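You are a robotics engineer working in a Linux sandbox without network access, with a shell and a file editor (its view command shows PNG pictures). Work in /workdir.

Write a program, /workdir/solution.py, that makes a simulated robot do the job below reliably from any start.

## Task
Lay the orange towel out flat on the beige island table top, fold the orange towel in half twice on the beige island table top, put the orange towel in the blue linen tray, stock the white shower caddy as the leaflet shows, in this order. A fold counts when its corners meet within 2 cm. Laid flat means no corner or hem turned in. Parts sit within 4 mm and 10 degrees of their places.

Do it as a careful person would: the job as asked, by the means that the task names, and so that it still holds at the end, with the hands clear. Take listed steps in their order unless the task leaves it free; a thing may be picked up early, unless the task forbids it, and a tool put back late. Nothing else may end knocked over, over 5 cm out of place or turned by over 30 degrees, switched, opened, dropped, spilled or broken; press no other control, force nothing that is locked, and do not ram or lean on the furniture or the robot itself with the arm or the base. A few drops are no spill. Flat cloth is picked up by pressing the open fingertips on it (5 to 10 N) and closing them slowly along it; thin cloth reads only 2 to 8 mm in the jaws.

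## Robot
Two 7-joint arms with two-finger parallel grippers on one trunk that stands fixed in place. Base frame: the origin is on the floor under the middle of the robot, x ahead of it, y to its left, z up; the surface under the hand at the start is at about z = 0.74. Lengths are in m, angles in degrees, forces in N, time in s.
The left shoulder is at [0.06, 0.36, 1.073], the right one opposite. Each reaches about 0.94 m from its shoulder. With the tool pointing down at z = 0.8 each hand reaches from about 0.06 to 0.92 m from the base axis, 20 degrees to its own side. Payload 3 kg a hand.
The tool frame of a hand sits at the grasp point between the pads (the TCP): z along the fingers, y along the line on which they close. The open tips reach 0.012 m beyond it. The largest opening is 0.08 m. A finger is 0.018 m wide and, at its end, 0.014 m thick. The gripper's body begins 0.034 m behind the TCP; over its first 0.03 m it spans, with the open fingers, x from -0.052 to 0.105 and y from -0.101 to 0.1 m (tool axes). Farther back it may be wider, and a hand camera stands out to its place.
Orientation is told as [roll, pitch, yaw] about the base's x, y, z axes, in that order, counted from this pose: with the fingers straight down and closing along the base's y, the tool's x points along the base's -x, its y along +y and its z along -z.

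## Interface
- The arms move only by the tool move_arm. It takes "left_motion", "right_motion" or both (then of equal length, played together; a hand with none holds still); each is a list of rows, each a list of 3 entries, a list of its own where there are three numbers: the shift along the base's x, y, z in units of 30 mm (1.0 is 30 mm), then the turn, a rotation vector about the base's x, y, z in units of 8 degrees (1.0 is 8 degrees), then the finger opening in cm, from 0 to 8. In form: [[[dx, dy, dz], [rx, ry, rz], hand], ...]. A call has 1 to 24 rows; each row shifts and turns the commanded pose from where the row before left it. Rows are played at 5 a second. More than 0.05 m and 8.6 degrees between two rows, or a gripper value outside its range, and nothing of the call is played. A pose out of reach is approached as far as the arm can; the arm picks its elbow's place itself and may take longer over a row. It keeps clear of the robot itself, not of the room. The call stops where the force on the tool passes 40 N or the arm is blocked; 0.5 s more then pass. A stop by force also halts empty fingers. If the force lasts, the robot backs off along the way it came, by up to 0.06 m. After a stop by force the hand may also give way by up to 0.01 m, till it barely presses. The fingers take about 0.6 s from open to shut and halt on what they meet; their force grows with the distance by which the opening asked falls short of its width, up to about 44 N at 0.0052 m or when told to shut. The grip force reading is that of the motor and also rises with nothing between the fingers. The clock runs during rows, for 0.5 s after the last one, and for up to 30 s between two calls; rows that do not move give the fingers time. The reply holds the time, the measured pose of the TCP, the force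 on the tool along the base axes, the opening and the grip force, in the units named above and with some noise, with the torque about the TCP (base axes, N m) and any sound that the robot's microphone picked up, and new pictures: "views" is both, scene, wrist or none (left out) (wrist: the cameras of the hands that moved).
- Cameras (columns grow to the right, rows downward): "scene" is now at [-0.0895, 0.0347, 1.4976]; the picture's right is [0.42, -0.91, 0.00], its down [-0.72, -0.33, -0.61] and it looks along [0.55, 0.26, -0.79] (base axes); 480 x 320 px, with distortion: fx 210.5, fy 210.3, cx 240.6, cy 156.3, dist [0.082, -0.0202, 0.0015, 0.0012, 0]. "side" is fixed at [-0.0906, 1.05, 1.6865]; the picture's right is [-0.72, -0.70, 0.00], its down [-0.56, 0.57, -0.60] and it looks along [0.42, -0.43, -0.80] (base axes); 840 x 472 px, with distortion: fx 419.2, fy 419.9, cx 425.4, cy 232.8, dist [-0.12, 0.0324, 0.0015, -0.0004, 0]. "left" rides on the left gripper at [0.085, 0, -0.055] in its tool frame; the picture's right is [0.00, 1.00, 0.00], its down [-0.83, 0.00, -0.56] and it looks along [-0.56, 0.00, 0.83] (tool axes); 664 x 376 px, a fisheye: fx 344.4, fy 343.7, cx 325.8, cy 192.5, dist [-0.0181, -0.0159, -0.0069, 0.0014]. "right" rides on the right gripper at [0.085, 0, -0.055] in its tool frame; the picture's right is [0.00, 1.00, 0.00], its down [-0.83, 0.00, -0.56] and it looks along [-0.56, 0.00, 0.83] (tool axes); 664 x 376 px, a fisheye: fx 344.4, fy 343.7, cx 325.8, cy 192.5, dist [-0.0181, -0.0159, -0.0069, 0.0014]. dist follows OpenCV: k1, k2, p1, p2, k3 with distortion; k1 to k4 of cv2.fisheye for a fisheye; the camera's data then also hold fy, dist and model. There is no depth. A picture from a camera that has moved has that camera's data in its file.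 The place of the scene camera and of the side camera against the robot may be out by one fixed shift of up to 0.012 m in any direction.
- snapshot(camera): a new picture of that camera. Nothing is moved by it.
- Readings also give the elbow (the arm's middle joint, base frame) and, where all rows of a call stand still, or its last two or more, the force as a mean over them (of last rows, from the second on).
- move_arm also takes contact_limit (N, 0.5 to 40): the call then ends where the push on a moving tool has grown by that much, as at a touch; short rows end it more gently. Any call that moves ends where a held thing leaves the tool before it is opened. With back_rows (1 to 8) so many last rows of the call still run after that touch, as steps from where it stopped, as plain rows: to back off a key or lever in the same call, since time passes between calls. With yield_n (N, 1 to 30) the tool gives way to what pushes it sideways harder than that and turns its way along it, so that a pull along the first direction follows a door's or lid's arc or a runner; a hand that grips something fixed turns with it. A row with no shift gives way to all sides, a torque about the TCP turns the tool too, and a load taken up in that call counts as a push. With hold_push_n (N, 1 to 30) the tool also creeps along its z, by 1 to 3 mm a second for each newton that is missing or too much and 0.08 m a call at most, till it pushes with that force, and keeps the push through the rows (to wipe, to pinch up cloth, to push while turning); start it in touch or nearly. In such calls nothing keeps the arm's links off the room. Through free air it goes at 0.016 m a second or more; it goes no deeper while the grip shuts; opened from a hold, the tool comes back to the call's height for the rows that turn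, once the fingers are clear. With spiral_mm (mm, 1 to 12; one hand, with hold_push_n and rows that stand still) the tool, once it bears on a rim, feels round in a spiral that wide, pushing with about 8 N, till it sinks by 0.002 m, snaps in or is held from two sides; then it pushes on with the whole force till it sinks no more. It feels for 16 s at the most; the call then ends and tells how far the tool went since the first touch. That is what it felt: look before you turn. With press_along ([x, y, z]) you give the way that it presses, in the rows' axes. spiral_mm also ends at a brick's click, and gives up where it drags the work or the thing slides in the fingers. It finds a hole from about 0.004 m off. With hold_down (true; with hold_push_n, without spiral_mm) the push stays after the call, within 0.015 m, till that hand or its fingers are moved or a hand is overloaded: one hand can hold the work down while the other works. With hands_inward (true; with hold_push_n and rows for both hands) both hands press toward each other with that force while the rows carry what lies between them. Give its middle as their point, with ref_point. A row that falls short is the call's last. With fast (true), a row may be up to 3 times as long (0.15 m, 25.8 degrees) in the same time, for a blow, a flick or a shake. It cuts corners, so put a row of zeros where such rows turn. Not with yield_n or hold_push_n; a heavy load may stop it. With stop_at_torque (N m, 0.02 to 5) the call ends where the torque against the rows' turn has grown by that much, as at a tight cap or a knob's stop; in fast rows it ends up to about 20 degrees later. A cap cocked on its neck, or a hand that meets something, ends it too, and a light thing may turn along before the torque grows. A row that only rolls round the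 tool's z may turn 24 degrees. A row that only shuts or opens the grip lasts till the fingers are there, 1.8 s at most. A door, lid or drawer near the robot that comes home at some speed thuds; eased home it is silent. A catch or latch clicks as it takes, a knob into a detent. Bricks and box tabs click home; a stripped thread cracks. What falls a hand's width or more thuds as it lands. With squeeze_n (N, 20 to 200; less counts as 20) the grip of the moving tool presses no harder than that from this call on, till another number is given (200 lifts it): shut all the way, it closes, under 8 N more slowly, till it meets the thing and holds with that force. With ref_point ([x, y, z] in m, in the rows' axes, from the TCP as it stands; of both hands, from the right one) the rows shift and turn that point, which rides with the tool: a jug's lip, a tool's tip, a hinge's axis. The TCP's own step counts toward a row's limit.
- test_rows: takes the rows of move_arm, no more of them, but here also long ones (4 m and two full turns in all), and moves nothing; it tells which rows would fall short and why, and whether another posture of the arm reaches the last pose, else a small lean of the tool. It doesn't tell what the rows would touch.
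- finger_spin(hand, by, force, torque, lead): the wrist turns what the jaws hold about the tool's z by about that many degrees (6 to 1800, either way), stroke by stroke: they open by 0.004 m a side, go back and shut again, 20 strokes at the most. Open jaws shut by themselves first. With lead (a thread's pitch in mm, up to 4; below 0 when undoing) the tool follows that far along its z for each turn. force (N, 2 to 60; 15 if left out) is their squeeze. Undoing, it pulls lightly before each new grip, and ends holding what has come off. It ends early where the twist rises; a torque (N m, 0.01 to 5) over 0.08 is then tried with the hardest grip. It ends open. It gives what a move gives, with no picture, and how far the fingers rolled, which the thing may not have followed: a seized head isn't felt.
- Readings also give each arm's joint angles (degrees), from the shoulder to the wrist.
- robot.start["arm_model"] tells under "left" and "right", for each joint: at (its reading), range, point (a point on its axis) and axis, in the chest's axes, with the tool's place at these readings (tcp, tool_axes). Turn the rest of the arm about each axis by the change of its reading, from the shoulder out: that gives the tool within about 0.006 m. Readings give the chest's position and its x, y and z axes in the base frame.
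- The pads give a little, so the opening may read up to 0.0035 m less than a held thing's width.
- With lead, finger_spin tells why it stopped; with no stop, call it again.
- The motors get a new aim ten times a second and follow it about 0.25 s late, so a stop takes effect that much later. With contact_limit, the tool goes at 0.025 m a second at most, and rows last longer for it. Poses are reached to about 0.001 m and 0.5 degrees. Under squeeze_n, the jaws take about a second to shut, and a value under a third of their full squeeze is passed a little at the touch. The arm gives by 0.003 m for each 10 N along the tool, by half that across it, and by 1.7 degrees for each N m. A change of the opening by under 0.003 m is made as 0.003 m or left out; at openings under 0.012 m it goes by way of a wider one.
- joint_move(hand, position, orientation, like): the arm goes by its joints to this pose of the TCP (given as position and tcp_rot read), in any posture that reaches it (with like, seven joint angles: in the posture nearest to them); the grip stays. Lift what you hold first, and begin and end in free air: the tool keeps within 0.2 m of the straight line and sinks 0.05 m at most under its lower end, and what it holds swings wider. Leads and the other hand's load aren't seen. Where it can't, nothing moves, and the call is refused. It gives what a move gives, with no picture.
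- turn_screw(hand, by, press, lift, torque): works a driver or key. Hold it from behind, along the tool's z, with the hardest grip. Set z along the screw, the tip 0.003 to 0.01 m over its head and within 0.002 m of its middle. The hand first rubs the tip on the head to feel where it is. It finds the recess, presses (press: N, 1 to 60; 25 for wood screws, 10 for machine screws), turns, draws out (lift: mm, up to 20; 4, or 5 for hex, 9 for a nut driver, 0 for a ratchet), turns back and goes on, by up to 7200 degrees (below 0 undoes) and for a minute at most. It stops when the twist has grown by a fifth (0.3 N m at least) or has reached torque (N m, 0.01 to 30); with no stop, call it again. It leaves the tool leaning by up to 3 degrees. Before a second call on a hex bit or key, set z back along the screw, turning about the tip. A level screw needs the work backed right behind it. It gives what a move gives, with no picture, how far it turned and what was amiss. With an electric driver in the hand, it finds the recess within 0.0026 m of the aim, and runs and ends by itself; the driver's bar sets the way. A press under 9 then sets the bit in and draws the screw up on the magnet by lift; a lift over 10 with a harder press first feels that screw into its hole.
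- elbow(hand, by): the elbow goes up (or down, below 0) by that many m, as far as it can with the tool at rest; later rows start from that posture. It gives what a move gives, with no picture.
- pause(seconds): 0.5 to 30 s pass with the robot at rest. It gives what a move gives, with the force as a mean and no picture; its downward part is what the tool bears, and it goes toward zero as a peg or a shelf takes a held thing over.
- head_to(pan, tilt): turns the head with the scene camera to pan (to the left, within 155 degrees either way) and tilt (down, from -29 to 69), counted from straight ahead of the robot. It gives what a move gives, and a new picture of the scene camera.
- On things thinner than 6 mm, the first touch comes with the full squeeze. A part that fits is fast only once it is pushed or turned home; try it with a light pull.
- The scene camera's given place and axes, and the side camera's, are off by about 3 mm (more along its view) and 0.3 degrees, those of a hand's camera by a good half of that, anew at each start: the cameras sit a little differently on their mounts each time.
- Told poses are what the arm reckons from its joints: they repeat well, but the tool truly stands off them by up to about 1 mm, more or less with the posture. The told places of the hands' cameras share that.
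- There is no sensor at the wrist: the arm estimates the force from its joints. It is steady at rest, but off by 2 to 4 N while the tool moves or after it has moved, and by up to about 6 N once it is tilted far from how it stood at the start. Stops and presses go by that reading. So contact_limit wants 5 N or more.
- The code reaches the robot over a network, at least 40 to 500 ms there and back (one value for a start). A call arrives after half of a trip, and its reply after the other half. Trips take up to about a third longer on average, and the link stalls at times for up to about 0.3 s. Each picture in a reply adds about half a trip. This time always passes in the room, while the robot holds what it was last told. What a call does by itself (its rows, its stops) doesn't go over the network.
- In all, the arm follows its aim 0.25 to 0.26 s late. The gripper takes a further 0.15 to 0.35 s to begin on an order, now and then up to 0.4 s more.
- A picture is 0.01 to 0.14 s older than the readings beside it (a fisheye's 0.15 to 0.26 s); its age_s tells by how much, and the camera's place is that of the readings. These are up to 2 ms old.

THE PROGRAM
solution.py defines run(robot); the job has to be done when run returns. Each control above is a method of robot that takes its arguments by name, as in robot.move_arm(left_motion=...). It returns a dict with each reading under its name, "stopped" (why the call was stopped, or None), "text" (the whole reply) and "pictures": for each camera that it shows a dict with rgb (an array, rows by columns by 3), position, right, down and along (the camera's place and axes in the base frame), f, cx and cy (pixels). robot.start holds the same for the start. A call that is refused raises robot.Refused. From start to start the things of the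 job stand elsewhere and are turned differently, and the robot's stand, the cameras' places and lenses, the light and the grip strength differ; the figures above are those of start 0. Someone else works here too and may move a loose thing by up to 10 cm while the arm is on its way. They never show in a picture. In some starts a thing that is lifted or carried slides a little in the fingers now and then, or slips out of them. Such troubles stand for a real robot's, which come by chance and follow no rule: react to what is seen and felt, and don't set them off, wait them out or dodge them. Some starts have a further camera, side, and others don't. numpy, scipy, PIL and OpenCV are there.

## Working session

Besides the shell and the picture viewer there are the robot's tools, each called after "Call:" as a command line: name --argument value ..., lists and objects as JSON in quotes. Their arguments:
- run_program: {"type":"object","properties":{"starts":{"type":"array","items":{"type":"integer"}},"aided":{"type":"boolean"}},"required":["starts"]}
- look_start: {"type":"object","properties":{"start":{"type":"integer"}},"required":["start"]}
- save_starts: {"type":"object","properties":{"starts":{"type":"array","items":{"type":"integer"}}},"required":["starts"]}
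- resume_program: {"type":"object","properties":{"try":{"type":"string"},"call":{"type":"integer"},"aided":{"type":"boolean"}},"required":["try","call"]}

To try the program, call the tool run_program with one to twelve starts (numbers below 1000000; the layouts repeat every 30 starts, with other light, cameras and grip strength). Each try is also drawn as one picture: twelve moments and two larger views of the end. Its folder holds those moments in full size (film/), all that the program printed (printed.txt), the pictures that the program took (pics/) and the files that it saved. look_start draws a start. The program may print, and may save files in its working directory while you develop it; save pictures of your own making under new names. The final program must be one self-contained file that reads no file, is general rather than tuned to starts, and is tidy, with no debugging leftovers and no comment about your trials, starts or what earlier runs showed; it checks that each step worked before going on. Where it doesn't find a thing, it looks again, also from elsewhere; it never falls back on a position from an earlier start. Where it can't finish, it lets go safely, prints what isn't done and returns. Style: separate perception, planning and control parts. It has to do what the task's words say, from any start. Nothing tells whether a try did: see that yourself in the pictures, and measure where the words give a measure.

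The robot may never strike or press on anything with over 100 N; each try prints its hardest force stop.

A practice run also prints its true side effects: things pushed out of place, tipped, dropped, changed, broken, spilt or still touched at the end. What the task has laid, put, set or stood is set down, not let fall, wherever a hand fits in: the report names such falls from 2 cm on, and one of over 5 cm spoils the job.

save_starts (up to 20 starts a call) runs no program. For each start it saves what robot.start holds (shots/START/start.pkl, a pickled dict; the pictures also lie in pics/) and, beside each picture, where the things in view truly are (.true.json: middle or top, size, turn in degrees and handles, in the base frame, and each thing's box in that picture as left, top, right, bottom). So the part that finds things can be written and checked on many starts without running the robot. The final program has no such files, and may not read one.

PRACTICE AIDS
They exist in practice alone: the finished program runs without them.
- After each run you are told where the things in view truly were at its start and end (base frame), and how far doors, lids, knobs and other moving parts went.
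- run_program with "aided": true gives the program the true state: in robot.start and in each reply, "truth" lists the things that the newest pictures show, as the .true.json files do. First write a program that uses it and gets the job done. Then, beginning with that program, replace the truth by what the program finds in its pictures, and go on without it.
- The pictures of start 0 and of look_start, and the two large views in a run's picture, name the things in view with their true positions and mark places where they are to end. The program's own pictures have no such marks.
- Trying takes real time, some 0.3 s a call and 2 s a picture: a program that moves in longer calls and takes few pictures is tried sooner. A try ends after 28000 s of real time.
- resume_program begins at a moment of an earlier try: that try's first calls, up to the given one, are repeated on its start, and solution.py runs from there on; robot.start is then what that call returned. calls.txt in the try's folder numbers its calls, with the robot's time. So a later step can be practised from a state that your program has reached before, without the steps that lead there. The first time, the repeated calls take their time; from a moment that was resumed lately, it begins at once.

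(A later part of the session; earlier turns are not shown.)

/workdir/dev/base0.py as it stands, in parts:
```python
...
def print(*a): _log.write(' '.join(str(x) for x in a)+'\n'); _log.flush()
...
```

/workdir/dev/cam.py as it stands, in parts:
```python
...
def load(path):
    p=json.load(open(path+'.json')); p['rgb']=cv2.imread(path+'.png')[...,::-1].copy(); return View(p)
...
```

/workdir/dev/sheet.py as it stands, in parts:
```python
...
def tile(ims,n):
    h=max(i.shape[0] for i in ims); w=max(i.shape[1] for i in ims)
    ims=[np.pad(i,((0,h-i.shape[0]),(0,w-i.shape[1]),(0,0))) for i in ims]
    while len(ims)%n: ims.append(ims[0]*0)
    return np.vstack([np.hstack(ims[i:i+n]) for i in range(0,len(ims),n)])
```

```bash
mkdir -p /workdir/src; cd /workdir; cat > src/a_head.py <<'E'
"""Lay a towel flat, fold it twice, put it in the linen tray, then stock the shower caddy.

The file has four parts: what the things are like, perception (hand cameras only), planning (pure
geometry) and control (the arms, the skills and the job).  Lengths are in m, angles in degrees, and
places are in the robot's base frame.  A pose is a pair (position, rotation matrix).
"""
import itertools

import cv2
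import numpy as np
from scipy import ndimage, optimize
from scipy.spatial.transform import Rotation

# ======================================================================================================
# The things of the job and basic geometry
# ======================================================================================================

LEFT, RIGHT = "left", "right"
X, Y, Z = np.eye(3)
TABLE_Z = 0.74
BOARD_Z = TABLE_Z + 0.01
TOWEL_LENGTH, TOWEL_WIDTH = 0.47, 0.30
TRAY_SIZE = np.array([0.33, 0.22])
TRAY_FLOOR_Z, TRAY_RIM_Z = TABLE_Z + 0.004, TABLE_Z + 0.035
CADDY_SIZE = np.array([0.098, 0.194, 0.034])
CADDY_TOP_Z = BOARD_Z + CADDY_SIZE[2]
POCKET_DEPTH = 0.030
POCKET_PLAY = 0.001


class Trouble(Exception):
    """A step did not work out; the message says what was seen or felt."""


def unit(vector):
    vector = np.asarray(vector, float)
    return vector / (np.linalg.norm(vector, axis=-1, keepdims=True) + 1e-12)


def norm(vector):
    return np.linalg.norm(vector, axis=-1)


def turn(vector):
    """Rotation matrix of a rotation vector in degrees."""
    return Rotation.from_rotvec(np.radians(vector)).as_matrix()


def turn_between(start, end):
    """Rotation vector, in degrees, that carries one rotation matrix into another."""
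    return np.degrees(Rotation.from_matrix(end @ start.T).as_rotvec())


def heading(vector):
    return float(np.degrees(np.arctan2(vector[1], vector[0])))


def toward(angle):
    """Level unit vector with that heading."""
    return np.array([np.cos(np.radians(angle)), np.sin(np.radians(angle)), 0.0])


def wrap(angle, period=360.0):
    return (angle + period / 2) % period - period / 2


def at_height(point, z):
    return np.array([point[0], point[1], z], float)


def tool(yaw=0.0, pitch=0.0, roll=0.0):
    """Rotation of the tool frame, from the angles in which the robot tells it."""
    return Rotation.from_euler("xyz", [roll, pitch, yaw], degrees=True).as_matrix() @ np.diag([-1.0, 1.0, -1.0])


def lattice(*axes):
    return np.stack(np.meshgrid(*axes, indexing="ij"), -1)


class Solid:
    """A box, or a cylinder about its own z, given by its half sizes."""

    def __init__(self, centre, half, rotation=np.eye(3), round_=False):
        self.centre, self.half = np.asarray(centre, float), np.asarray(half, float)
        self.rotation, self.round = rotation, round_

    def placed(self, pose):
        return Solid(pose[0] + pose[1] @ self.centre, self.half, pose[1] @ self.rotation, self.round)

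    def distance(self, points):
        """Signed distance of the points from the surface."""
        local = (points - self.centre) @ self.rotation
        if self.round:
            over = np.stack([np.hypot(local[..., 0], local[..., 1]), np.abs(local[..., 2])], -1) - self.half[1:]
        else:
            over = np.abs(local) - self.half
        return norm(np.maximum(over, 0)) + np.minimum(over.max(-1), 0)


def clearance(points, solids):
    """Distance of each point from the nearest of the solids."""
    nearest = np.full(points.shape[:-1], np.inf)
    for solid in solids:
        nearest = np.minimum(nearest, solid.distance(points))
    return nearest


def rings(profile, count=24):
    """Points of a body of revolution, from (z, radius) pairs."""
    return np.array([toward(a) * r + Z * z for z, r in profile for a in np.arange(count) * 360 / count])


class Item:
    """A thing for the caddy.  Its frame sits in its middle, z up as it stands, x along its long side."""

    round = False
    trim = ()

    def __init__(self, name, colour, size, pocket):
        self.name, self.colour, self.size, self.pocket = name, colour, np.array(size), np.array(pocket)
        self.height = size[2]

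    def solids(self, pose):
        return [part.placed(pose) for part in self.parts]

    def reach_down(self, rotation):
        """How far the lowest point lies under the middle."""
        return -(self.skin @ rotation[2]).min()


class Bottle(Item):
    """A coloured cylinder with a shoulder, a white label round it and a white cap."""

    round = True
    rests = (np.eye(3), turn(90 * Y))

    def __init__(self, name, colour, width, height, cap, label, pocket):
        super().__init__(name, colour, (width, width, height), pocket)
        radius, foot, top = width / 2, -height / 2, height / 2
        neck = top - cap[1]
        self.top_width = cap[0]
        self.trim = [Solid(Z * (top - cap[1] / 2), (cap[0] / 2, cap[0] / 2, cap[1] / 2), round_=True)]
        self.parts = self.trim + [Solid(Z * (foot + neck) / 2, (radius, radius, (neck - foot) / 2), round_=True)]
        self.hull = rings([(foot, radius - 0.002), (foot + 0.002, radius), (neck - 0.006, radius),
                           (neck, cap[0] / 2 + 0.001)])
        self.skin = np.vstack([self.hull, rings([(0, radius), (top, cap[0] / 2)])])
        low, high = foot + np.array(label)
        self.tinted = rings([(z, radius) for z in (foot + 0.005, (foot + low) / 2, low - 0.003, high + 0.003)], 16)
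        self.white = rings([(z, radius) for z in (low + 0.003, (low + high) / 2, high - 0.003)], 16)


class Block(Item):
    """A coloured block with rounded edges that stands on a narrow side, perhaps with bristles on top."""

    rests = (np.eye(3), turn(90 * X), turn(90 * Y))

    def __init__(self, name, colour, size, bristles, pocket):
        super().__init__(name, colour, size, pocket)
        self.bristles, self.top_width = bristles, size[1]
        body = Solid(-Z * bristles / 2, (self.size - Z * bristles) / 2)
        if bristles:
            self.trim = [Solid(Z * (size[2] - bristles) / 2, (size[0] / 2 - 0.002, size[1] / 2 - 0.002, bristles / 2))]
        self.parts = [*self.trim, body]
        signs = lattice(*[(-1, 1)] * 3).reshape(-1, 3)
        bulges = unit(lattice(*[(0, 1)] * 3).reshape(-1, 3)[1:]) * 0.003
        self.hull = (body.centre + signs[:, None] * (body.half - 0.003 + bulges)).reshape(-1, 3)
        shell = lattice(np.linspace(-1, 1, 5), (-1, 1), (-1, 0, 1)).reshape(-1, 3)
        self.skin = shell * self.size / 2
        self.tinted = body.centre + shell * body.half * (0.7, 1, 0.6)
        self.white = np.empty((0, 3))


# The leaflet's order.  Pockets are told from the caddy's middle: x to its back, y to its left.
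ITEMS = (
    Bottle("green shampoo bottle", "green", 0.035, 0.095, (0.0245, 0.017), (0.038, 0.064), (0.0228, 0.0615)),
    Bottle("blue shower gel bottle", "blue", 0.035, 0.095, (0.0245, 0.017), (0.038, 0.064), (0.0228, 0.0)),
    Bottle("orange lotion bottle", "orange", 0.035, 0.095, (0.0245, 0.017), (0.038, 0.064), (0.0228, -0.0615)),
    Bottle("purple deodorant bottle", "purple", 0.030, 0.075, (0.021, 0.017), (0.020, 0.046), (-0.0268, 0.0)),
    Block("pink soap bar", "pink", (0.056, 0.022, 0.046), 0.0, (-0.0268, 0.0578)),
    Block("yellow nail brush", "yellow", (0.062, 0.020, 0.046), 0.012, (-0.0268, -0.0575)),
)


def caddy_solid(caddy):
    """The caddy as a box; its pose is that of the middle of its top face."""
    return Solid(-Z * CADDY_SIZE[2] / 2, CADDY_SIZE / 2).placed(caddy)


def seat(item, caddy):
    """Pose of an item that sits home in its pocket."""
    local = at_height(item.pocket, item.height / 2 - POCKET_DEPTH)
    return caddy[0] + caddy[1] @ local, caddy[1] @ turn(90 * Z)


E
cat > src/b_see.py <<'E'
# ======================================================================================================
# Perception
# ======================================================================================================

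# Colours as directions and least strengths in the plane (log red/green, log blue/green), counted from
# the table's own beige, so that neither brightness nor colour cast matters.
COLOURS = {"pink": (3, 55, 0.17), "purple": (56, 90, 0.45), "blue": (108, 152, 0.40), "green": (192, 228, 0.40),
           "yellow": (256, 287, 0.33), "orange": (289, 340, 0.30)}
BEIGE = np.array([0.06, -0.155])


class View:
    """A picture of a hand camera, with its geometry and its colours."""

    def __init__(self, picture, opening, mount=np.zeros(6)):
        self.rgb = np.asarray(picture["rgb"])
        u, _, vt = np.linalg.svd(np.array([picture["right"], picture["down"], picture["along"]], float))
        self.told = np.array(picture["position"], float), u @ vt
        self.focal = np.array([picture["f"], picture["fy"]])
        self.middle = np.array([picture["cx"], picture["cy"]])
        self.distortion = np.array(picture["dist"], float)
        self.remount(mount)
        self.usable = self._usable(opening)
        self._measure_colours()

    def remount(self, mount):
        """Correct the camera's told pose by a shift and a turn in its own axes."""
        place, axes = self.told
        self.place, self.axes = place + mount[:3] @ axes, turn(mount[3:]).T @ axes

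    def _stretch(self, angle):
        square = np.minimum(angle, 1.35) ** 2
        return 1 + square * np.polyval(self.distortion[::-1], square)

    def _pixels(self, local):
        off_axis = np.hypot(local[..., 0], local[..., 1]) + 1e-12
        angle = np.arctan2(off_axis, local[..., 2])
        return local[..., :2] * (angle * self._stretch(angle) / off_axis)[..., None] * self.focal + self.middle

    def project(self, points):
        return self._pixels((points - self.place) @ self.axes.T)

    def rays(self, pixels):
        flat = (pixels - self.middle) / self.focal
        radius = norm(flat) + 1e-12
        angle = radius
        for _ in range(8):
            angle = radius / self._stretch(angle)
        return np.concatenate([flat * (np.sin(angle) / radius)[..., None], np.cos(angle)[..., None]], -1) @ self.axes

    def on_level(self, pixels, z):
        rays = self.rays(pixels)
        return self.place + rays * ((z - self.place[2]) / np.minimum(rays[..., 2], -1e-3))[..., None]

    def sample(self, image, points):
        """Values of a one-channel image where the points appear; 0 outside the picture."""
        pixels = self.project(points)
        return ndimage.map_coordinates(image, [pixels[..., 1], pixels[..., 0]], np.float32, order=1)

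    def shows(self, points, solids=()):
        """Which points lie in the picture with neither the fingers nor one of the solids before them."""
        seen = self.sample(self.usable, points) > 0.99
        if solids:
            sight = points[:, None] + unit(self.place - points)[:, None] * np.arange(0.002, 0.13, 0.004)[:, None]
            seen &= clearance(sight, solids).min(1) > 0
        return seen

    def _usable(self, opening):
        """The part of the picture that is not taken by the lens's rim or the hand's own fingers."""
        height, width = self.rgb.shape[:2]
        columns, rows = np.meshgrid(np.arange(width), np.arange(height))
        usable = (norm((np.dstack([columns, rows]) - self.middle) / self.focal) < 1.0).astype(np.uint8)
        camera, axes = np.array([0.085, 0, -0.055]), np.array([[0, 1, 0], [-0.827, 0, -0.562], [-0.562, 0, 0.827]])
        for side, section in itertools.product((-1, 1), FINGER):
            points = section * (1, side, 1) + Y * side * opening / 2
            hull = cv2.convexHull(np.round(self._pixels((points - camera) @ axes.T)).astype(np.int32))
            cv2.fillConvexPoly(usable, hull, 0)
        return cv2.erode(usable, np.ones((11, 11), np.uint8), borderType=cv2.BORDER_CONSTANT, borderValue=0)

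    def _measure_colours(self):
        smooth = cv2.GaussianBlur(self.rgb.astype(np.float32), (0, 0), 0.8) + 3
        self.grey = self.rgb.astype(np.float32).mean(2)
        chroma = np.log(smooth[..., ::2] / smooth[..., 1:2])
        table = (norm(chroma - BEIGE) < 0.09) & (smooth[..., 1] > 110) & (self.usable > 0)
        enough = table.sum() > 5000
        self.chroma = chroma - (np.median(chroma[table], 0) if enough else BEIGE)
        self.light = smooth[..., 1] / (np.median(smooth[..., 1][table]) if enough else 180.0)
        self.strength = norm(self.chroma) * (smooth.max(2) > 35)
        self.hue = np.degrees(np.arctan2(self.chroma[..., 1], self.chroma[..., 0])) % 360

    def mask(self, colour):
        low, high, least = COLOURS[colour]
        mask = ((self.hue > low) & (self.hue < high) & (self.strength > least)).astype(np.uint8) & self.usable
        return cv2.morphologyEx(mask, cv2.MORPH_OPEN, np.ones((3, 3), np.uint8))

    def bare_table(self):
        return ((self.strength < 0.11) & (self.chroma[..., 1] < 0.06) & (self.light > 0.5)).astype(np.uint8) & self.usable


# Corner points of a finger's pad, slope and root in the tool frame, y counted outward from the pad's face.
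FINGER = (lattice((-0.009, 0.009), (0, 0.015), (-0.007, 0.012)).reshape(-1, 3),
          np.array([(x, y, z) for x in (-0.0105, 0.0105)
                    for y, z in ((0.008, -0.005), (0.016, -0.005), (0.010, -0.022), (0.027, -0.022))]),
          lattice((-0.0105, 0.0105), (0.008, 0.027), (-0.034, -0.022)).reshape(-1, 3))


class Plan:
    """A level grid over the table, for laying pictures out as if seen from straight above."""

    def __init__(self, low, high, step, z):
        self.low, self.step = np.array(low[:2], float), step
        self.points = lattice(np.arange(low[0], high[0], step), np.arange(low[1], high[1], step), [z])[:, :, 0]

    def share(self, views, image_of):
        """For each cell: the share of the views seeing it that mark it, and the number that see it."""
        seen = sum(view.sample(view.usable, self.points) for view in views)
        marked = sum(view.sample(image_of(view), self.points) for view in views)
        return marked / np.maximum(seen, 0.5), seen

    def place(self, cells):
        """Places of (column, row) pairs, the way OpenCV gives them."""
        return self.low + np.asarray(cells, float)[..., ::-1] * self.step

    def lookup(self, image, points):
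        cells = (np.asarray(points)[..., :2] - self.low) / self.step
        return ndimage.map_coordinates(image.astype(np.float32), [cells[..., 0], cells[..., 1]], order=1)


# ---- The items for the caddy -------------------------------------------------------------------------

def colour_patches(view, colour):
    """The patches of a colour small enough to be (part of) an item, and the mask of the larger ones."""
    count, labels, stats, centres = cv2.connectedComponentsWithStats(view.mask(colour))
    distance = norm(view.on_level(centres[1:], BOARD_Z + 0.03) - view.place)
    large = stats[1:, 2:4].max(1) / view.focal[0] * distance > 0.16
    small = np.isin(labels, np.arange(1, count)[~large & (stats[1:, 4] >= 12)])
    return labels * small, np.isin(labels, np.arange(1, count)[large])


class Silhouette:
    """An item's coloured part in one view, as planes through the camera that touch it all round."""

    def __init__(self, view, item, near, radius):
        self.view, self.normals = view, np.empty((0, 3))
        labels = colour_patches(view, item.colour)[0]
        self.mask = (labels > 0).astype(np.uint8)
        rows, columns = np.nonzero(labels)
        rays = view.rays(np.stack([columns, rows], -1).astype(float))
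        close = norm(np.cross(rays, near - view.place)) < radius
        index = labels[rows, columns]
        own = np.bincount(index, close, labels.max() + 1) > 0.5 * np.bincount(index, minlength=labels.max() + 1)
        rays = rays[own[index]]
        if len(rays) < 40:
            return
        ahead = unit(rays.mean(0))
        across = unit(np.cross(ahead, view.axes[1]))
        angles = np.radians(np.arange(0, 360, 10.0))[:, None]
        outward = np.cos(angles) * across + np.sin(angles) * np.cross(ahead, across)
        slopes = (rays / (rays @ ahead)[:, None] @ outward.T).max(0) + 0.2 / view.focal[0]
        self.normals = unit(outward - slopes[:, None] * ahead)


def fit_pose(item, pose, silhouettes, freedoms, others, spreads=(0.01, 0.003, 0.001)):
    """Move a pose till the item's hull touches the planes of the silhouettes.

    Each row of freedoms is a shift and a turn by one standard deviation.  Returns the pose and the
    misfit, from 0 (all planes are touched) to 1.
    """
    amounts, moved, misfit = np.zeros(len(freedoms)), pose, 1.0
    for spread in spreads:
        hull = item.hull @ moved[1].T + moved[0]
        hiding = [*others, *(part.placed(moved) for part in item.trim)]
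        normals, offsets = [], []
        for silhouette in silhouettes:
            seen = silhouette.view.shows(hull, hiding)[(hull @ silhouette.normals.T).argmax(0)]
            normals.append(silhouette.normals[seen])
            offsets.append(normals[-1] @ silhouette.view.place)
        normals, offsets = np.vstack(normals), np.concatenate(offsets)
        if len(normals) < 8:
            return moved, 1.0
        for _ in range(6):
            arms = item.hull @ moved[1].T
            arms = arms[(arms @ normals.T).argmax(0)]
            gaps = ((arms + moved[0]) * normals).sum(1) - offsets
            slopes = np.hstack([normals, np.radians(np.cross(arms, normals))]) @ freedoms.T
            weights = 1 / (spread ** 2 + gaps ** 2)
            amounts -= np.linalg.solve(slopes.T * weights @ slopes + np.eye(len(amounts)),
                                       slopes.T @ (weights * gaps) + amounts)
            motion = amounts @ freedoms
            moved = pose[0] + motion[:3], turn(motion[3:]) @ pose[1]
        misfit = np.mean(gaps ** 2 / (gaps ** 2 + 0.002 ** 2))
    return moved, misfit


def paint_misfit(item, pose, silhouettes, others):
    """Share of the item's visible surface that lacks the colour, or has it where the label should be."""
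    wrong = []
    for points, tinted in ((item.tinted, True), (item.white, False)):
        world = points @ pose[1].T + pose[0]
        outward = unit(points * ((1, 1, 0) if item.round else (0, 1, 0))) @ pose[1].T
        for silhouette in silhouettes:
            view = silhouette.view
            facing = (unit(view.place - world) * outward).sum(1) > 0.35
            seen = facing & view.shows(world, [*others, *(part.placed(pose) for part in item.trim)])
            wrong.append((view.sample(silhouette.mask, world[seen]) > 0.5) != tinted)
    wrong = np.concatenate(wrong)
    return wrong.mean() if len(wrong) >= 6 else 0.3


def bristle_texture(item, pose, views):
    """How strongly the brightness ripples along the strip where the bristles would be."""
    strip = lattice(np.arange(-0.026, 0.026, 0.0013), [0.0], item.height / 2 - np.array([0.003, 0.005, 0.007]))
    strip = strip[:, 0] @ pose[1].T + pose[0] + Z * 0.005
    ripples = [np.median(np.abs(np.diff(np.log(view.sample(view.grey, strip).mean(1) + 10), 2)))
               for view in views if view.shows(strip.reshape(-1, 3)).all()]
    return np.mean(ripples) if ripples else 0.0


def is_upright(pose, within=3.0):
    return pose[1][2, 2] > np.cos(np.radians(within))


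def settle(item, pose, silhouettes, others):
    """Fit a pose freely; if the item then rests about level on the table or the board, make that exact."""
    free = np.diag([0.03, 0.03, 0.01, 8, 8, 30])
    pose, misfit = fit_pose(item, pose, silhouettes, free, others)
    up = pose[1][2]
    if item.round:
        level = Z * np.sign(up[2]) if abs(up[2]) > 0.7 else unit(up * (1, 1, 0))
    else:
        level = np.sign(up) * (np.abs(up) == np.abs(up).max())
    lean = np.cross(pose[1] @ level, Z)
    if norm(lean) > np.sin(np.radians(12 if item.round else 6)):
        return pose, misfit + 0.05
    rotation = turn(np.degrees(lean)) @ pose[1]
    flat = np.array([(0.03, 0, 0, 0, 0, 0), (0, 0.03, 0, 0, 0, 0), (0, 0, 0, 0, 0, 30)])
    return min((fit_pose(item, (at_height(pose[0], ground + item.reach_down(rotation)), rotation), silhouettes,
                         flat, others, (0.003, 0.001)) for ground in (TABLE_Z, BOARD_Z)), key=lambda fit: fit[1])


def refine_item(item, pose, views, others):
    """The item's pose if the views show it near the given one, else None."""
    silhouettes = [Silhouette(view, item, pose[0], item.height * 0.7) for view in views]
    if not len(silhouettes[-1].normals):
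        return None
    found, misfit = settle(item, pose, silhouettes, others)
    latest = fit_pose(item, found, silhouettes[-1:], np.eye(6)[:1] * 1e-6, others, (0.001,))[1]
    sound = max(misfit, latest) < 0.35 and paint_misfit(item, found, silhouettes, others) < 0.3
    return found if sound and norm(found[0] - pose[0]) < 0.02 else None


def likely_places(item, views, low, high):
    """Middles of the largest lumps of space that have the item's colour in all views that see them."""
    step = 0.006
    points = lattice(np.arange(low[0], high[0], step), np.arange(low[1], high[1], step),
                     np.arange(TABLE_Z + 0.008, BOARD_Z + item.height * 0.85, step))
    votes, seen = 0, 0
    for view in views:
        labels, large = colour_patches(view, item.colour)
        votes = votes + view.sample(cv2.dilate((labels > 0).astype(np.uint8), np.ones((5, 5), np.uint8)), points)
        seen = seen + view.sample(view.usable & ~large, points)
    lumps, count = ndimage.label(ndimage.binary_dilation((votes >= 1.5) & (votes > 0.7 * seen), iterations=3))
    weights = ndimage.sum((votes >= 1.5) * (votes > 0.7 * seen) * votes ** 2, lumps, np.arange(1, count + 1))
    return [points[lumps == index + 1].mean(0) for index in np.argsort(-weights)[:3]]


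def find_item(item, views, low, high, others):
    """Search the region for an item in any of the ways in which it can rest; None if it is not there."""
    fits = []
    for place in likely_places(item, views, low, high):
        silhouettes = [s for s in (Silhouette(view, item, place, item.height * 0.85) for view in views) if len(s.normals)]
        if len(silhouettes) < 2:
            continue
        for rest in item.rests:
            stands = item.round and rest[2, 2] > 0.5
            for yaw in range(0, 1 if stands else 360 if item.round else 180, 60):
                rotation = turn(yaw * Z) @ rest
                start = at_height(place, TABLE_Z + 0.005 + item.reach_down(rotation)), rotation
                pose, misfit = settle(item, start, silhouettes, others)
                if abs(pose[0][2] - item.reach_down(pose[1]) - TABLE_Z - 0.005) < 0.015:
                    fits.append((misfit + paint_misfit(item, pose, silhouettes, others), pose))
        if fits and min(fit[0] for fit in fits) < 0.35:
            break
    if not fits or min(fit[0] for fit in fits) > 0.6:
        return None
    pose = min(fits, key=lambda fit: fit[0])[1]
    return pose if item.round else top_side_up(item, pose, views)


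def top_side_up(item, pose, views):
    """Of the two poses that give a block the same silhouettes, the one with its top at the right end."""
    flipped = pose[0] - pose[1][:, 2] * item.bristles, pose[1] @ turn(180 * Y)
    if abs(pose[1][2, 2]) > 0.7:
        return pose if pose[1][2, 2] > 0 else flipped
    return max(pose, flipped, key=lambda either: bristle_texture(item, either, views) if item.bristles else 0)


# ---- The caddy ---------------------------------------------------------------------------------------

def caddy_rims():
    """Points on the pockets' rims in the caddy's frame, and at each the direction into the pocket."""
    points, inward = [], []
    for item in ITEMS:
        middle, half = at_height(item.pocket, 0), item.size[1::-1] / 2 + POCKET_PLAY
        if item.round:
            spokes = [toward(angle) for angle in range(0, 360, 15)]
            points += [middle + spoke * half[0] for spoke in spokes]
            inward += [-spoke for spoke in spokes]
            continue
        for side in (-1, 1):
            for along in np.linspace(-0.85, 0.85, 9):
                points.append(middle + X * side * half[0] + Y * along * half[1])
                inward.append(-X * side)
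            for along in np.linspace(-0.6, 0.6, 4):
                points.append(middle + Y * side * half[1] + X * along * half[0])
                inward.append(-Y * side)
    return np.array(points), np.array(inward)


RIM_POINTS, RIM_INWARD = caddy_rims()


def spot_caddy(views, low, high):
    """Rough pose of the caddy, by matching its white top and dark pockets; None if nothing matches."""
    plan = Plan(low, high, 0.003, CADDY_TOP_Z)
    whiteness = plan.share(views, lambda view: np.clip(view.light - 2 * view.strength, 0, 1.3) * view.usable)[0]
    cells = lattice(*[np.arange(-38, 39) * plan.step] * 2, [0.0])[:, :, 0]
    holes = [Solid(at_height(item.pocket, 0), (*(item.size[1::-1] / 2 + POCKET_PLAY), 1), round_=item.round)
             for item in ITEMS]
    best = 0.45, None
    for yaw in range(-90, 91, 5):
        local = cells @ turn(yaw * Z)
        outside = Solid((0, 0, 0), (*CADDY_SIZE[:2] / 2, 1)).distance(local)
        white = (outside < 0) & (clearance(local, holes) > 0)
        template = np.where(outside < 0.006, white - white[outside < 0.006].mean(), 0).astype(np.float32)
        scores = cv2.matchTemplate(whiteness.astype(np.float32), template, cv2.TM_CCORR) / (template ** 2).sum()
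        _, score, _, cell = cv2.minMaxLoc(scores)
        if score > best[0] * 0.5 and (best[1] is None or score > best[0]):
            best = score, (at_height(plan.place(np.array(cell) + 38), CADDY_TOP_Z), turn(yaw * Z))
    return best[1]


def rim_pixels(view, caddy, others, search):
    """Which rim points the view shows as a step from bright to dark, and the pixels of these steps."""
    points, inward = RIM_POINTS @ caddy[1].T + caddy[0], RIM_INWARD @ caddy[1].T
    step = 0.00025
    offsets = np.arange(-search - 0.001, search + 0.001, step)
    lines = points[:, None] + inward[:, None] * offsets[:, None]
    drops = -ndimage.gaussian_filter1d(view.sample(view.grey, lines), 0.0006 / step, axis=1, order=1, mode="nearest")
    peak = drops[:, 4:-4].argmax(1) + 4
    before, top, after = (drops[np.arange(len(peak)), peak + shift] for shift in (-1, 0, 1))
    offset = offsets[peak] + step * np.clip(0.5 * (before - after) / np.minimum(before - 2 * top + after, -1e-6), -1, 1)
    found = points + inward * offset[:, None]
    good = (top > 2.0) & (top >= np.maximum(before, after)) & (view.sample(view.strength, found) < 0.3)
    for shift in (-0.002, 0.002):
        good &= view.shows(found + inward * shift, others)
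    return np.nonzero(good)[0], view.project(found[good])


def fit_caddy(caddy, views, others, mount, calibrate=False):
    """Refine the caddy's pose on its rims and, if asked, the camera's mount with it.

    Returns the pose and the mount, or None if the rims are not where they should be.
    """
    scale = np.array([0.02, 0.02, 10, 0.0003] + [0.0015] * 3 + [0.2] * 3)
    start, first_mount = caddy, mount

    def apply(amounts):
        change = np.pad(amounts, (0, 10 - len(amounts))) * scale
        for view in views:
            view.remount(first_mount + change[4:])
        return (start[0] + at_height(change, 0), turn(change[2] * Z) @ start[1]), first_mount + change[4:], change[3]

    def gaps(amounts, rims):
        (middle, rotation), _, bloom = apply(amounts)
        return np.concatenate([(((view.on_level(pixels, middle[2]) - middle) @ rotation - RIM_POINTS[index])
                                * RIM_INWARD[index]).sum(1) - bloom for view, (index, pixels) in zip(views, rims)])

    def costs(amounts, rims, spread):
        return np.concatenate([np.arcsinh(gaps(amounts, rims) / spread), amounts])

    amounts = np.zeros(10 if calibrate else 4)
    for search, spread in ((0.007, 0.002), (0.003, 0.0007), (0.0015, 0.0004)):
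        rims = [rim_pixels(view, caddy, others, search) for view in views]
        if sum(len(index) for index, _ in rims) < 20:
            break
        amounts = optimize.least_squares(costs, amounts, args=(rims, spread), diff_step=1e-4, max_nfev=15).x
        caddy, mount, _ = apply(amounts)
    else:
        expected = sum(view.shows(RIM_POINTS @ caddy[1].T + caddy[0], others).sum() for view in views)
        if (np.abs(gaps(amounts, rims)) < 0.0008).sum() > max(18, 0.45 * expected):
            return caddy, mount
    apply(amounts * 0)
    return None


E
cat > dev/t2.py <<'E'
import sys,time,glob,pickle
exec(open('/workdir/src/a_head.py').read()+open('/workdir/src/b_see.py').read())
np.set_printoptions(precision=1,suppress=True,linewidth=200)
starts=[100,30,35,38,48,49,52,53,56,57,58,42]
def G(s,t,mount=np.zeros(6)):
    fs=glob.glob(f'/workdir/runs/029_start{s}/snap*_{t}.pkl')
    if not fs: return None,{}
    r=pickle.load(open(fs[0],'rb')); return View(next(iter(r['pictures'].values())),0.08,mount),{t['name']:t for t in r['truth'] if 'centre' in t}
def save(n,im): cv2.imwrite('/workdir/tmp/'+n+'.png',np.ascontiguousarray(im[...,::-1]) if im.ndim==3 else im)
if __name__=='__main__':
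  res=[]; mounts={}
  for s in starts:
    T={}; V={}
    for t in ['over']+[f'survey{i}' for i in range(4)]+[f'caddy{i}' for i in range(4)]: V[t],t2=G(s,t); T.update(t2)
    c=np.array(T['white shower caddy']['centre']); o=c-[0.561,0.7,0.767]
    t0=time.time(); rough=spot_caddy([V[f'survey{i}'] for i in range(4)],o+[0.27,0.4,0],o+[0.8,1.05,0]); t1=time.time()
    vs=[V[f'caddy{i}'] for i in range(4)]+[V[f'survey{i}'] for i in range(4)]
    a=fit_caddy(rough,vs[1:2],[],np.zeros(6))
    cad,m=fit_caddy(rough,vs,[],np.zeros(6),True); mounts[s]=(cad,m)
    each=[(fit_caddy(cad,[v],[],m) or [[c*np.nan]])[0][0][:2]-c[:2] for v in vs]
    print(s,'rough',(rough[0]-c)[:2]*1e3,'single',(a[0][0]-c)[:2]*1e3,'cal',(cad[0]-c)[:2]*1e3,round(heading(cad[1][:,0]),2),'m',m[:3]*1e3,m[3:]*10,'sd',np.nanstd(each,0)*1e3,round(t1-t0,1),round(time.time()-t1,1))
    for v in vs[:4]:
        i,px=rim_pixels(v,cad,[],0.0015); r=np.full(len(RIM_POINTS),np.nan); r[i]=(((v.on_level(px,cad[0][2])-cad[0])@cad[1]-RIM_POINTS[i])*RIM_INWARD[i]).sum(1); res.append(r)
  pickle.dump(mounts,open('/workdir/tmp/mounts.pkl','wb'))
  r=np.nanmedian(res,0); k=0; np.set_printoptions(precision=2)
  for it in ITEMS:
    n=24 if it.round else 26; N=RIM_INWARD[k:k+n,:2]; A=np.hstack([N,np.abs(N) if not it.round else np.ones((n,1))]); ok=~np.isnan(r[k:k+n]); print(it.name,np.linalg.lstsq(A[ok],r[k:k+n][ok],rcond=None)[0]*1e3); k+=n
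E
python dev/t2.py
```

```text
100 rough [0. 0.] single [ 0.3 -1. ] cal [ 0.5 -0.2] -0.0 m [ 0.2 -0.5  3.2] [-0.6  2.6  1.4] sd [0.1 0.2] 0.3 0.8
30 rough [-0. -3.] single [ 1.3 -2.6] cal [ 1.2 -1. ] 0.05 m [ 1.6 -0.6  2.3] [-0.7  0.5  0.7] sd [0.2 0.2] 0.3 0.8
35 rough [ 0. -3.] single [-0.8 -1.9] cal [-1.  -0.4] 0.0 m [ 1.  -1.1  2.6] [-1.9  1.8 -0.8] sd [0.1 0.2] 0.2 0.8
38 rough [ 0. -3.] single [ 1.  -2.7] cal [-0.6 -2.2] -0.06 m [-0.8 -1.6  0.1] [-0.5  3.7  1.1] sd [0.1 0.2] 0.2 0.8
48 rough [0. 0.] single [ 0.7 -1.1] cal [-0.5  0. ] -0.03 m [ 0.9 -1.5 -1.5] [-2.1  0.9 -2.6] sd [0.2 0.2] 0.2 0.7
49 rough [-0.  0.] single [-0.8 -0.7] cal [ 0.2 -0.9] 0.06 m [-0.   0.4  1.1] [-1.4 -0.3  0.5] sd [0.2 0.2] 0.3 0.8
52 rough [-0. -3.] single [-1.3 -1.5] cal [-0.9 -0. ] 0.05 m [ 1.1 -0.9  3.2] [-2.   1.5  0.3] sd [0.1 0.2] 0.3 0.8
53 rough [ 0. -3.] single [ 0.2 -3.1] cal [ 0.4 -0.4] -0.02 m [ 1.8 -0.3  0.1] [-1.3  2.4  0.7] sd [0.2 0.2] 0.2 0.7
56 rough [3. 0.] single [ 2.1 -0.1] cal [-0.8  0.9] 0.01 m [ 0.9 -3.7  2.3] [-1.5  1.   1.1] sd [0.2 0.1] 0.2 0.8
57 rough [-3.  0.] single [-0.8  0.8] cal [-1.   0.7] 0.08 m [-0.2 -1.   0.7] [-2.   0.4 -1. ] sd [0.1 0.1] 0.2 0.7
58 rough [-3.  0.] single [-2.6 -1.3] cal [-0.6 -0.5] -0.03 m [0.6 0.1 3.8] [-2.7  0.3  1.2] sd [0.2 0.2] 0.2 0.8
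42 rough [-0.  0.] single [0.2 0.2] cal [ 0.2 -0.5] 0.01 m [-0.5 -0.5 -0.4] [-1.9 -0.6 -1.8] sd [0.2 0.2] 0.2 0.6
green shampoo bottle [0.21 0.33 0.04]
blue shower gel bottle [0.21 0.02 0.04]
orange lotion bottle [ 0.18 -0.23  0.05]
purple deodorant bottle [0.02 0.04 0.01]
pink soap bar [ 0.01 -0.02 -0.11 -0.01]
yellow nail brush [ 0.01 -0.17 -0.1   0.04]
```

```bash
cd /workdir; sed -i 's/0\.0228, /0.023, /g; s/0\.0615/0.062/g; s/-0\.0268/-0.027/g; s/0\.0578/0.058/; s/-0\.0575/-0.058/' src/a_head.py; python dev/t2.py | tail -9; cat > dev/t3.py <<'E'
from t2 import *
mounts=pickle.load(open('/workdir/tmp/mounts.pkl','rb'))
def desc(it,p):
    up=p[1][:,2]; tilt=np.degrees(np.arccos(np.clip(up[2],-1,1))); return f't{tilt:.0f} '+(f'up{heading(up):.0f}' if tilt>45 else '')+('' if it.round else f' y{heading(p[1][:,0]):.1f}')
for s in (starts if len(sys.argv)<2 else map(int,sys.argv[1:])):
    cad,m=mounts[s]; T={}; V={}
    for t in ['over']+[f'survey{i}' for i in range(4)]: V[t],t2=G(s,t,m); T.update(t2)
    c=np.array(T['white shower caddy']['centre']); o=c-[0.561,0.7,0.767]; bias=(cad[0]-c)*[1,1,0]
    print('==',s); P={}
    for it in ITEMS:
        t0=time.time(); p=find_item(it,list(V.values()),o+[0.25,0.35,0],o+[0.7,1.05,0],[caddy_solid(cad)]); P[it]=(p,time.time()-t0)
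    for it in ITEMS:
        p,dt=P[it]; t=T[it.name]
        if p is None: print('  ',it.colour,'NOT FOUND',t['centre'],t['tilt']); continue
        others=[caddy_solid(cad)]+[x for j in ITEMS if j is not it and P[j][0] is not None for x in j.solids(P[j][0])]
        vs=[v for v in (G(s,it.colour[:3]+str(y),m)[0] for y in (70,0)) if v]
        if len(vs)<2: vs=[V['survey2'],V['survey3']]+vs
        q=refine_item(it,p,vs,others)
        print(f'   {it.colour:7s}',(p[0]-t['centre']-bias)*1e3,desc(it,p),'| close',None if q is None else ((q[0]-t['centre']-bias)*1e3).round(1).tolist(),'' if q is None else desc(it,q),'| true',t['tilt'],t['yaw'] if t['tilt'] or not it.round else '',f'{dt:.1f}s')
E
cd dev; python t3.py
```

```text
57 rough [-0.  0.] single [-0.7  0.9] cal [-0.8  0.8] 0.07 m [-0.2 -0.5  0.1] [-1.3  0.4 -1. ] sd [0.1 0.1] 0.2 0.6
58 rough [-3.  0.] single [-2.4 -1.4] cal [-0.4 -0.5] -0.03 m [0.6 0.5 3.2] [-2.2  0.4  1.1] sd [0.1 0.1] 0.2 0.7
42 rough [-0.  0.] single [0.2 0.2] cal [ 0.4 -0.4] -0.0 m [-0.5  0.  -1. ] [-1.2 -0.6 -1.8] sd [0.1 0.1] 0.2 0.7
green shampoo bottle [-0.03  0.   -0.02]
blue shower gel bottle [-0.02 -0.02 -0.02]
orange lotion bottle [-0.02  0.05 -0.01]
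purple deodorant bottle [ 0.03 -0.02 -0.05]
pink soap bar [ 0.02 -0.06 -0.14 -0.13]
yellow nail brush [ 0.05  0.06 -0.13 -0.1 ]
== 100
   green   [0.7 0.2 0.5] t0  | close [0.4, -0.0, 0.5] t0  | true 0  0.4s
   blue    [0.4 0.  0.5] t0  | close [0.7, -0.2, 0.5] t0  | true 0  0.3s
   orange  [-0.1 -0.1  0.5] t0  | close [0.0, -0.4, 0.5] t0  | true 0  0.3s
   purple  [ 0.5 -0.3  0.5] t0  | close [0.7, 0.3, 0.5] t0  | true 0  0.3s
   pink    [-0.4  0.   0. ] t0  y-14.7 | close [0.3, 0.2, 0.0] t0  y-15.0 | true 0 -15.0 0.2s
   yellow  [ 6.5  6.2 -0.3] t73 up38 y36.2 | close None  | true 0 -139.0 0.2s
== 30
   green   [ 0.5 -0.1  0.5] t0  | close [0.3, 0.0, 0.5] t0  | true 0  0.5s
   blue    [1.  0.2 0.5] t90 up89 | close [1.2, -0.0, 0.5] t90 up90 | true 90 -179.0 0.5s
   orange  [-0.1 -0.4  0.5] t0  | close [0.1, -0.4, 0.5] t0  | true 0  0.5s
   purple NOT FOUND [0.331, 0.735, 0.787] 0
   pink    [-0.1  1.  -6. ] t0  y108.9 | close [1.0, 0.1, -2.6] t10  y110.9 | true 12 -70.0 0.3s
   yellow  [-0.8 -0.8  0. ] t0  y74.7 | close [0.4, 0.7, 0.0] t0  y75.2 | true 0 -104.0 0.3s
== 35
   green NOT FOUND [0.489, 0.88, 0.758] 90
   blue    [0.4 0.1 0.5] t0  | close [0.4, 0.1, 0.5] t0  | true 0  0.3s
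   orange  [ 0.2 -0.1  0.5] t0  | close [0.1, -0.3, 0.5] t0  | true 0  0.3s
   purple  [ 1.4 -0.9 -3.9] t105 up-94 | close [0.1, 0.1, -0.1] t90 up-101 | true 90 169.0 0.2s
   pink    [-1.2 -0.3 -1.3] t12  y-170.7 | close None  | true 14 -170.0 0.1s
   yellow  [ 1.3 -0.3  0. ] t0  y113.3 | close [0.7, 0.2, 0.0] t0  y112.6 | true 0 112.0 0.2s
== 38
   green   [0.5 0.4 0.5] t0  | close [0.2, 0.1, 0.5] t0  | true 0  0.5s
   blue    [0.9 0.4 0.5] t90 up89 | close [1.3, -0.7, 0.4] t90 up89 | true 90 180.0 0.4s
   orange  [0.7 0.1 0.5] t0  | close [0.9, 0.3, 0.5] t0  | true 0  0.4s
   purple NOT FOUND [0.383, 0.558, 0.787] 0
   pink    [-0.8 -0.   0. ] t90 up-18 y72.0 | close [0.4, -0.2, 0.0] t90 up-18 y71.7 | true 90 -108.0 0.2s
   yellow  [0.2 0.  0. ] t0  y177.2 | close [0.6, 0.4, 0.0] t0  y177.9 | true 0 -3.0 0.3s
== 48
   green   [0.6 0.1 0.5] t0  | close [0.5, -0.1, 0.5] t0  | true 0  0.4s
   blue    [-0.3 -0.   0.5] t0  | close [-0.0, -0.0, 0.5] t0  | true 0  0.4s
   orange  [ 0.2 -0.   0.5] t0  | close [0.6, -0.4, 0.5] t0  | true 0  0.4s
   purple NOT FOUND [0.38, 0.556, 0.787] 0
   pink    [ 0.4 -1.2  2.6] t95 up124 y-1.8 | close None  | true 0 -47.0 0.3s
   yellow  [-0.1 -0.   0. ] t90 up135 y-134.7 | close [-0.0, 0.2, 0.0] t90 up136 y-134.0 | true 90 46.0 0.2s
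== 49
   green   [ 0.6 -0.3  0.5] t0  | close [0.6, -0.2, 0.5] t0  | true 0  0.4s
   blue    [1.7 0.5 0.5] t90 up87 | close [1.4, -0.1, 0.4] t90 up89 | true 90 0.0 0.4s
   orange  [-0.4 -0.6  0.5] t0  | close [-0.1, -0.0, 0.5] t0  | true 0  0.3s
   purple NOT FOUND [0.495, 0.518, 0.755] 90
   pink    [-0.1 -0.7  0. ] t0  y78.5 | close [0.4, 0.3, 0.0] t0  y78.1 | true 0 -101.0 0.3s
   yellow  [-0.6 -0.5 -0.6] t13  y3.4 | close None  | true 13 3.0 0.2s
== 52
   green   [ 1.  -0.2  0.5] t0  | close [0.4, -0.2, 0.5] t0  | true 0  0.4s
   blue    [-0.2  0.   0.5] t0  | close [0.2, -0.1, 0.5] t0  | true 0  0.4s
   orange  [ 0.3 -0.3  0.5] t0  | close [0.3, -0.3, 0.5] t0  | true 0  0.4s
   purple NOT FOUND [0.621, 0.361, 0.787] 0
   pink    [-0.8 -0.  -0.8] t18  y-33.2 | close None  | true 17 148.0 0.2s
   yellow  [-0.8 -1.1  0. ] t0  y8.7 | close None  | true 0 -173.0 0.2s
== 53
   green NOT FOUND [0.444, 0.447, 0.758] 90
   blue    [ 0.3 -0.2  0.5] t0  | close [0.6, -0.1, 0.5] t0  | true 0  0.4s
   orange  [-0.5 -0.1  0.5] t0  | close [-0.2, 0.0, 0.5] t0  | true 0  0.4s
   purple NOT FOUND [0.452, 0.62, 0.787] 0
   pink    [-0.2  0.5  0.3] t76 up-84 y6.1 | close [-0.1, 0.2, 0.0] t90 up-83 y6.9 | true 90 7.0 0.2s
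   yellow NOT FOUND [0.437, 0.753, 0.773] 0
== 56
   green   [ 0.8 -0.2  0.5] t0  | close [0.9, -0.6, 0.5] t0  | true 0  0.4s
   blue    [-0.6 -0.5  0.5] t0  | close None  | true 0  0.5s
   orange  [-0.1 -0.2  0.5] t0  | close [-0.0, -0.1, 0.5] t0  | true 0  0.3s
   purple  [ 0.1 -0.2  0.5] t0  | close [0.9, -0.1, 0.5] t0  | true 0  0.3s
   pink NOT FOUND [0.605, 0.395, 0.773] 0
   yellow  [ 2.9 13.2  9.1] t62 up79 y170.4 | close [2.1, 12.1, -0.5] t74 up83 y172.4 | true 90 173.0 0.2s
== 57
   green   [ 1.2 -0.1  0.5] t0  | close [0.7, -0.1, 0.5] t0  | true 0  0.4s
   blue    [0.4 0.1 0.5] t0  | close [0.3, 0.3, 0.5] t0  | true 0  0.4s
   orange  [ 1.  -0.3  0.5] t0  | close [0.9, -0.4, 0.5] t0  | true 0  0.4s
   purple  [ 0.8 -0.5  0.5] t0  | close [0.8, 0.6, 0.5] t0  | true 0  0.4s
   pink NOT FOUND [0.622, 0.488, 0.769] 12
   yellow  [-0.1 -0.9  0. ] t90 up142 y-128.4 | close [0.3, -0.0, 0.0] t90 up142 y-127.8 | true 90 53.0 0.2s
== 58
   green   [0.8 0.  0.5] t0  | close [0.6, 0.1, 0.5] t0  | true 0  0.4s
   blue    [0.5 0.  0.5] t0  | close [0.5, -0.0, 0.5] t0  | true 0  0.4s
   orange  [0.1 0.1 0.5] t0  | close [0.3, -0.2, 0.5] t0  | true 0  0.4s
   purple NOT FOUND [0.395, 0.511, 0.755] 90
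   pink    [0.2 0.4 0. ] t0  y-6.3 | close [0.3, 0.3, 0.0] t0  y-6.0 | true 0 174.0 0.2s
   yellow  [-0.8  0.3 -1. ] t12  y5.3 | close None  | true 14 6.0 0.2s
== 42
   green   [0.5 0.  0.5] t0  | close [0.3, -0.2, 0.5] t0  | true 0  0.5s
   blue    [-0.2  0.2  0.5] t0  | close [0.3, -0.1, 0.5] t0  | true 0  0.3s
   orange  [-0.  -0.   0.5] t0  | close [0.1, -0.2, 0.5] t0  | true 0  0.4s
   purple  [ 0.7 -0.1  0.5] t0  | close [0.7, -0.1, 0.5] t0  | true 0  0.4s
   pink    [-1.1 -0.3  0. ] t90 up-4 y86.3 | close [0.0, -0.6, 0.0] t90 up-3 y86.8 | true 90 86.0 0.2s
   yellow  [-0.4 -0.   0. ] t0  y37.9 | close None  | true 0 -143.0 0.2s
```

```bash
cd /workdir/dev; cat > t4.py <<'E'
from t2 import *
from sheet import tile
COL={'pink':(255,0,128),'purple':(160,0,255),'blue':(0,255,255),'green':(0,255,0),'yellow':(255,255,0),'orange':(255,0,0)}
def over(v):
    im=(v.rgb*np.where(v.usable,1,0.6)[...,None]).astype(np.uint8)
    for c,k in COL.items():
        cs=cv2.findContours(v.mask(c),cv2.RETR_LIST,cv2.CHAIN_APPROX_NONE)[0]; cv2.drawContours(im,cs,-1,k,1)
    return im[::-1,::-1]
if __name__=='__main__':
    save('a',tile([over(G(*a.split(':'))[0]) for a in sys.argv[1:]],3))
E
python t4.py 53:survey0 53:survey1 53:survey2 53:survey3 53:over 56:survey2 57:survey1 35:pin0 58:survey0
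```

```text
(no output)
```

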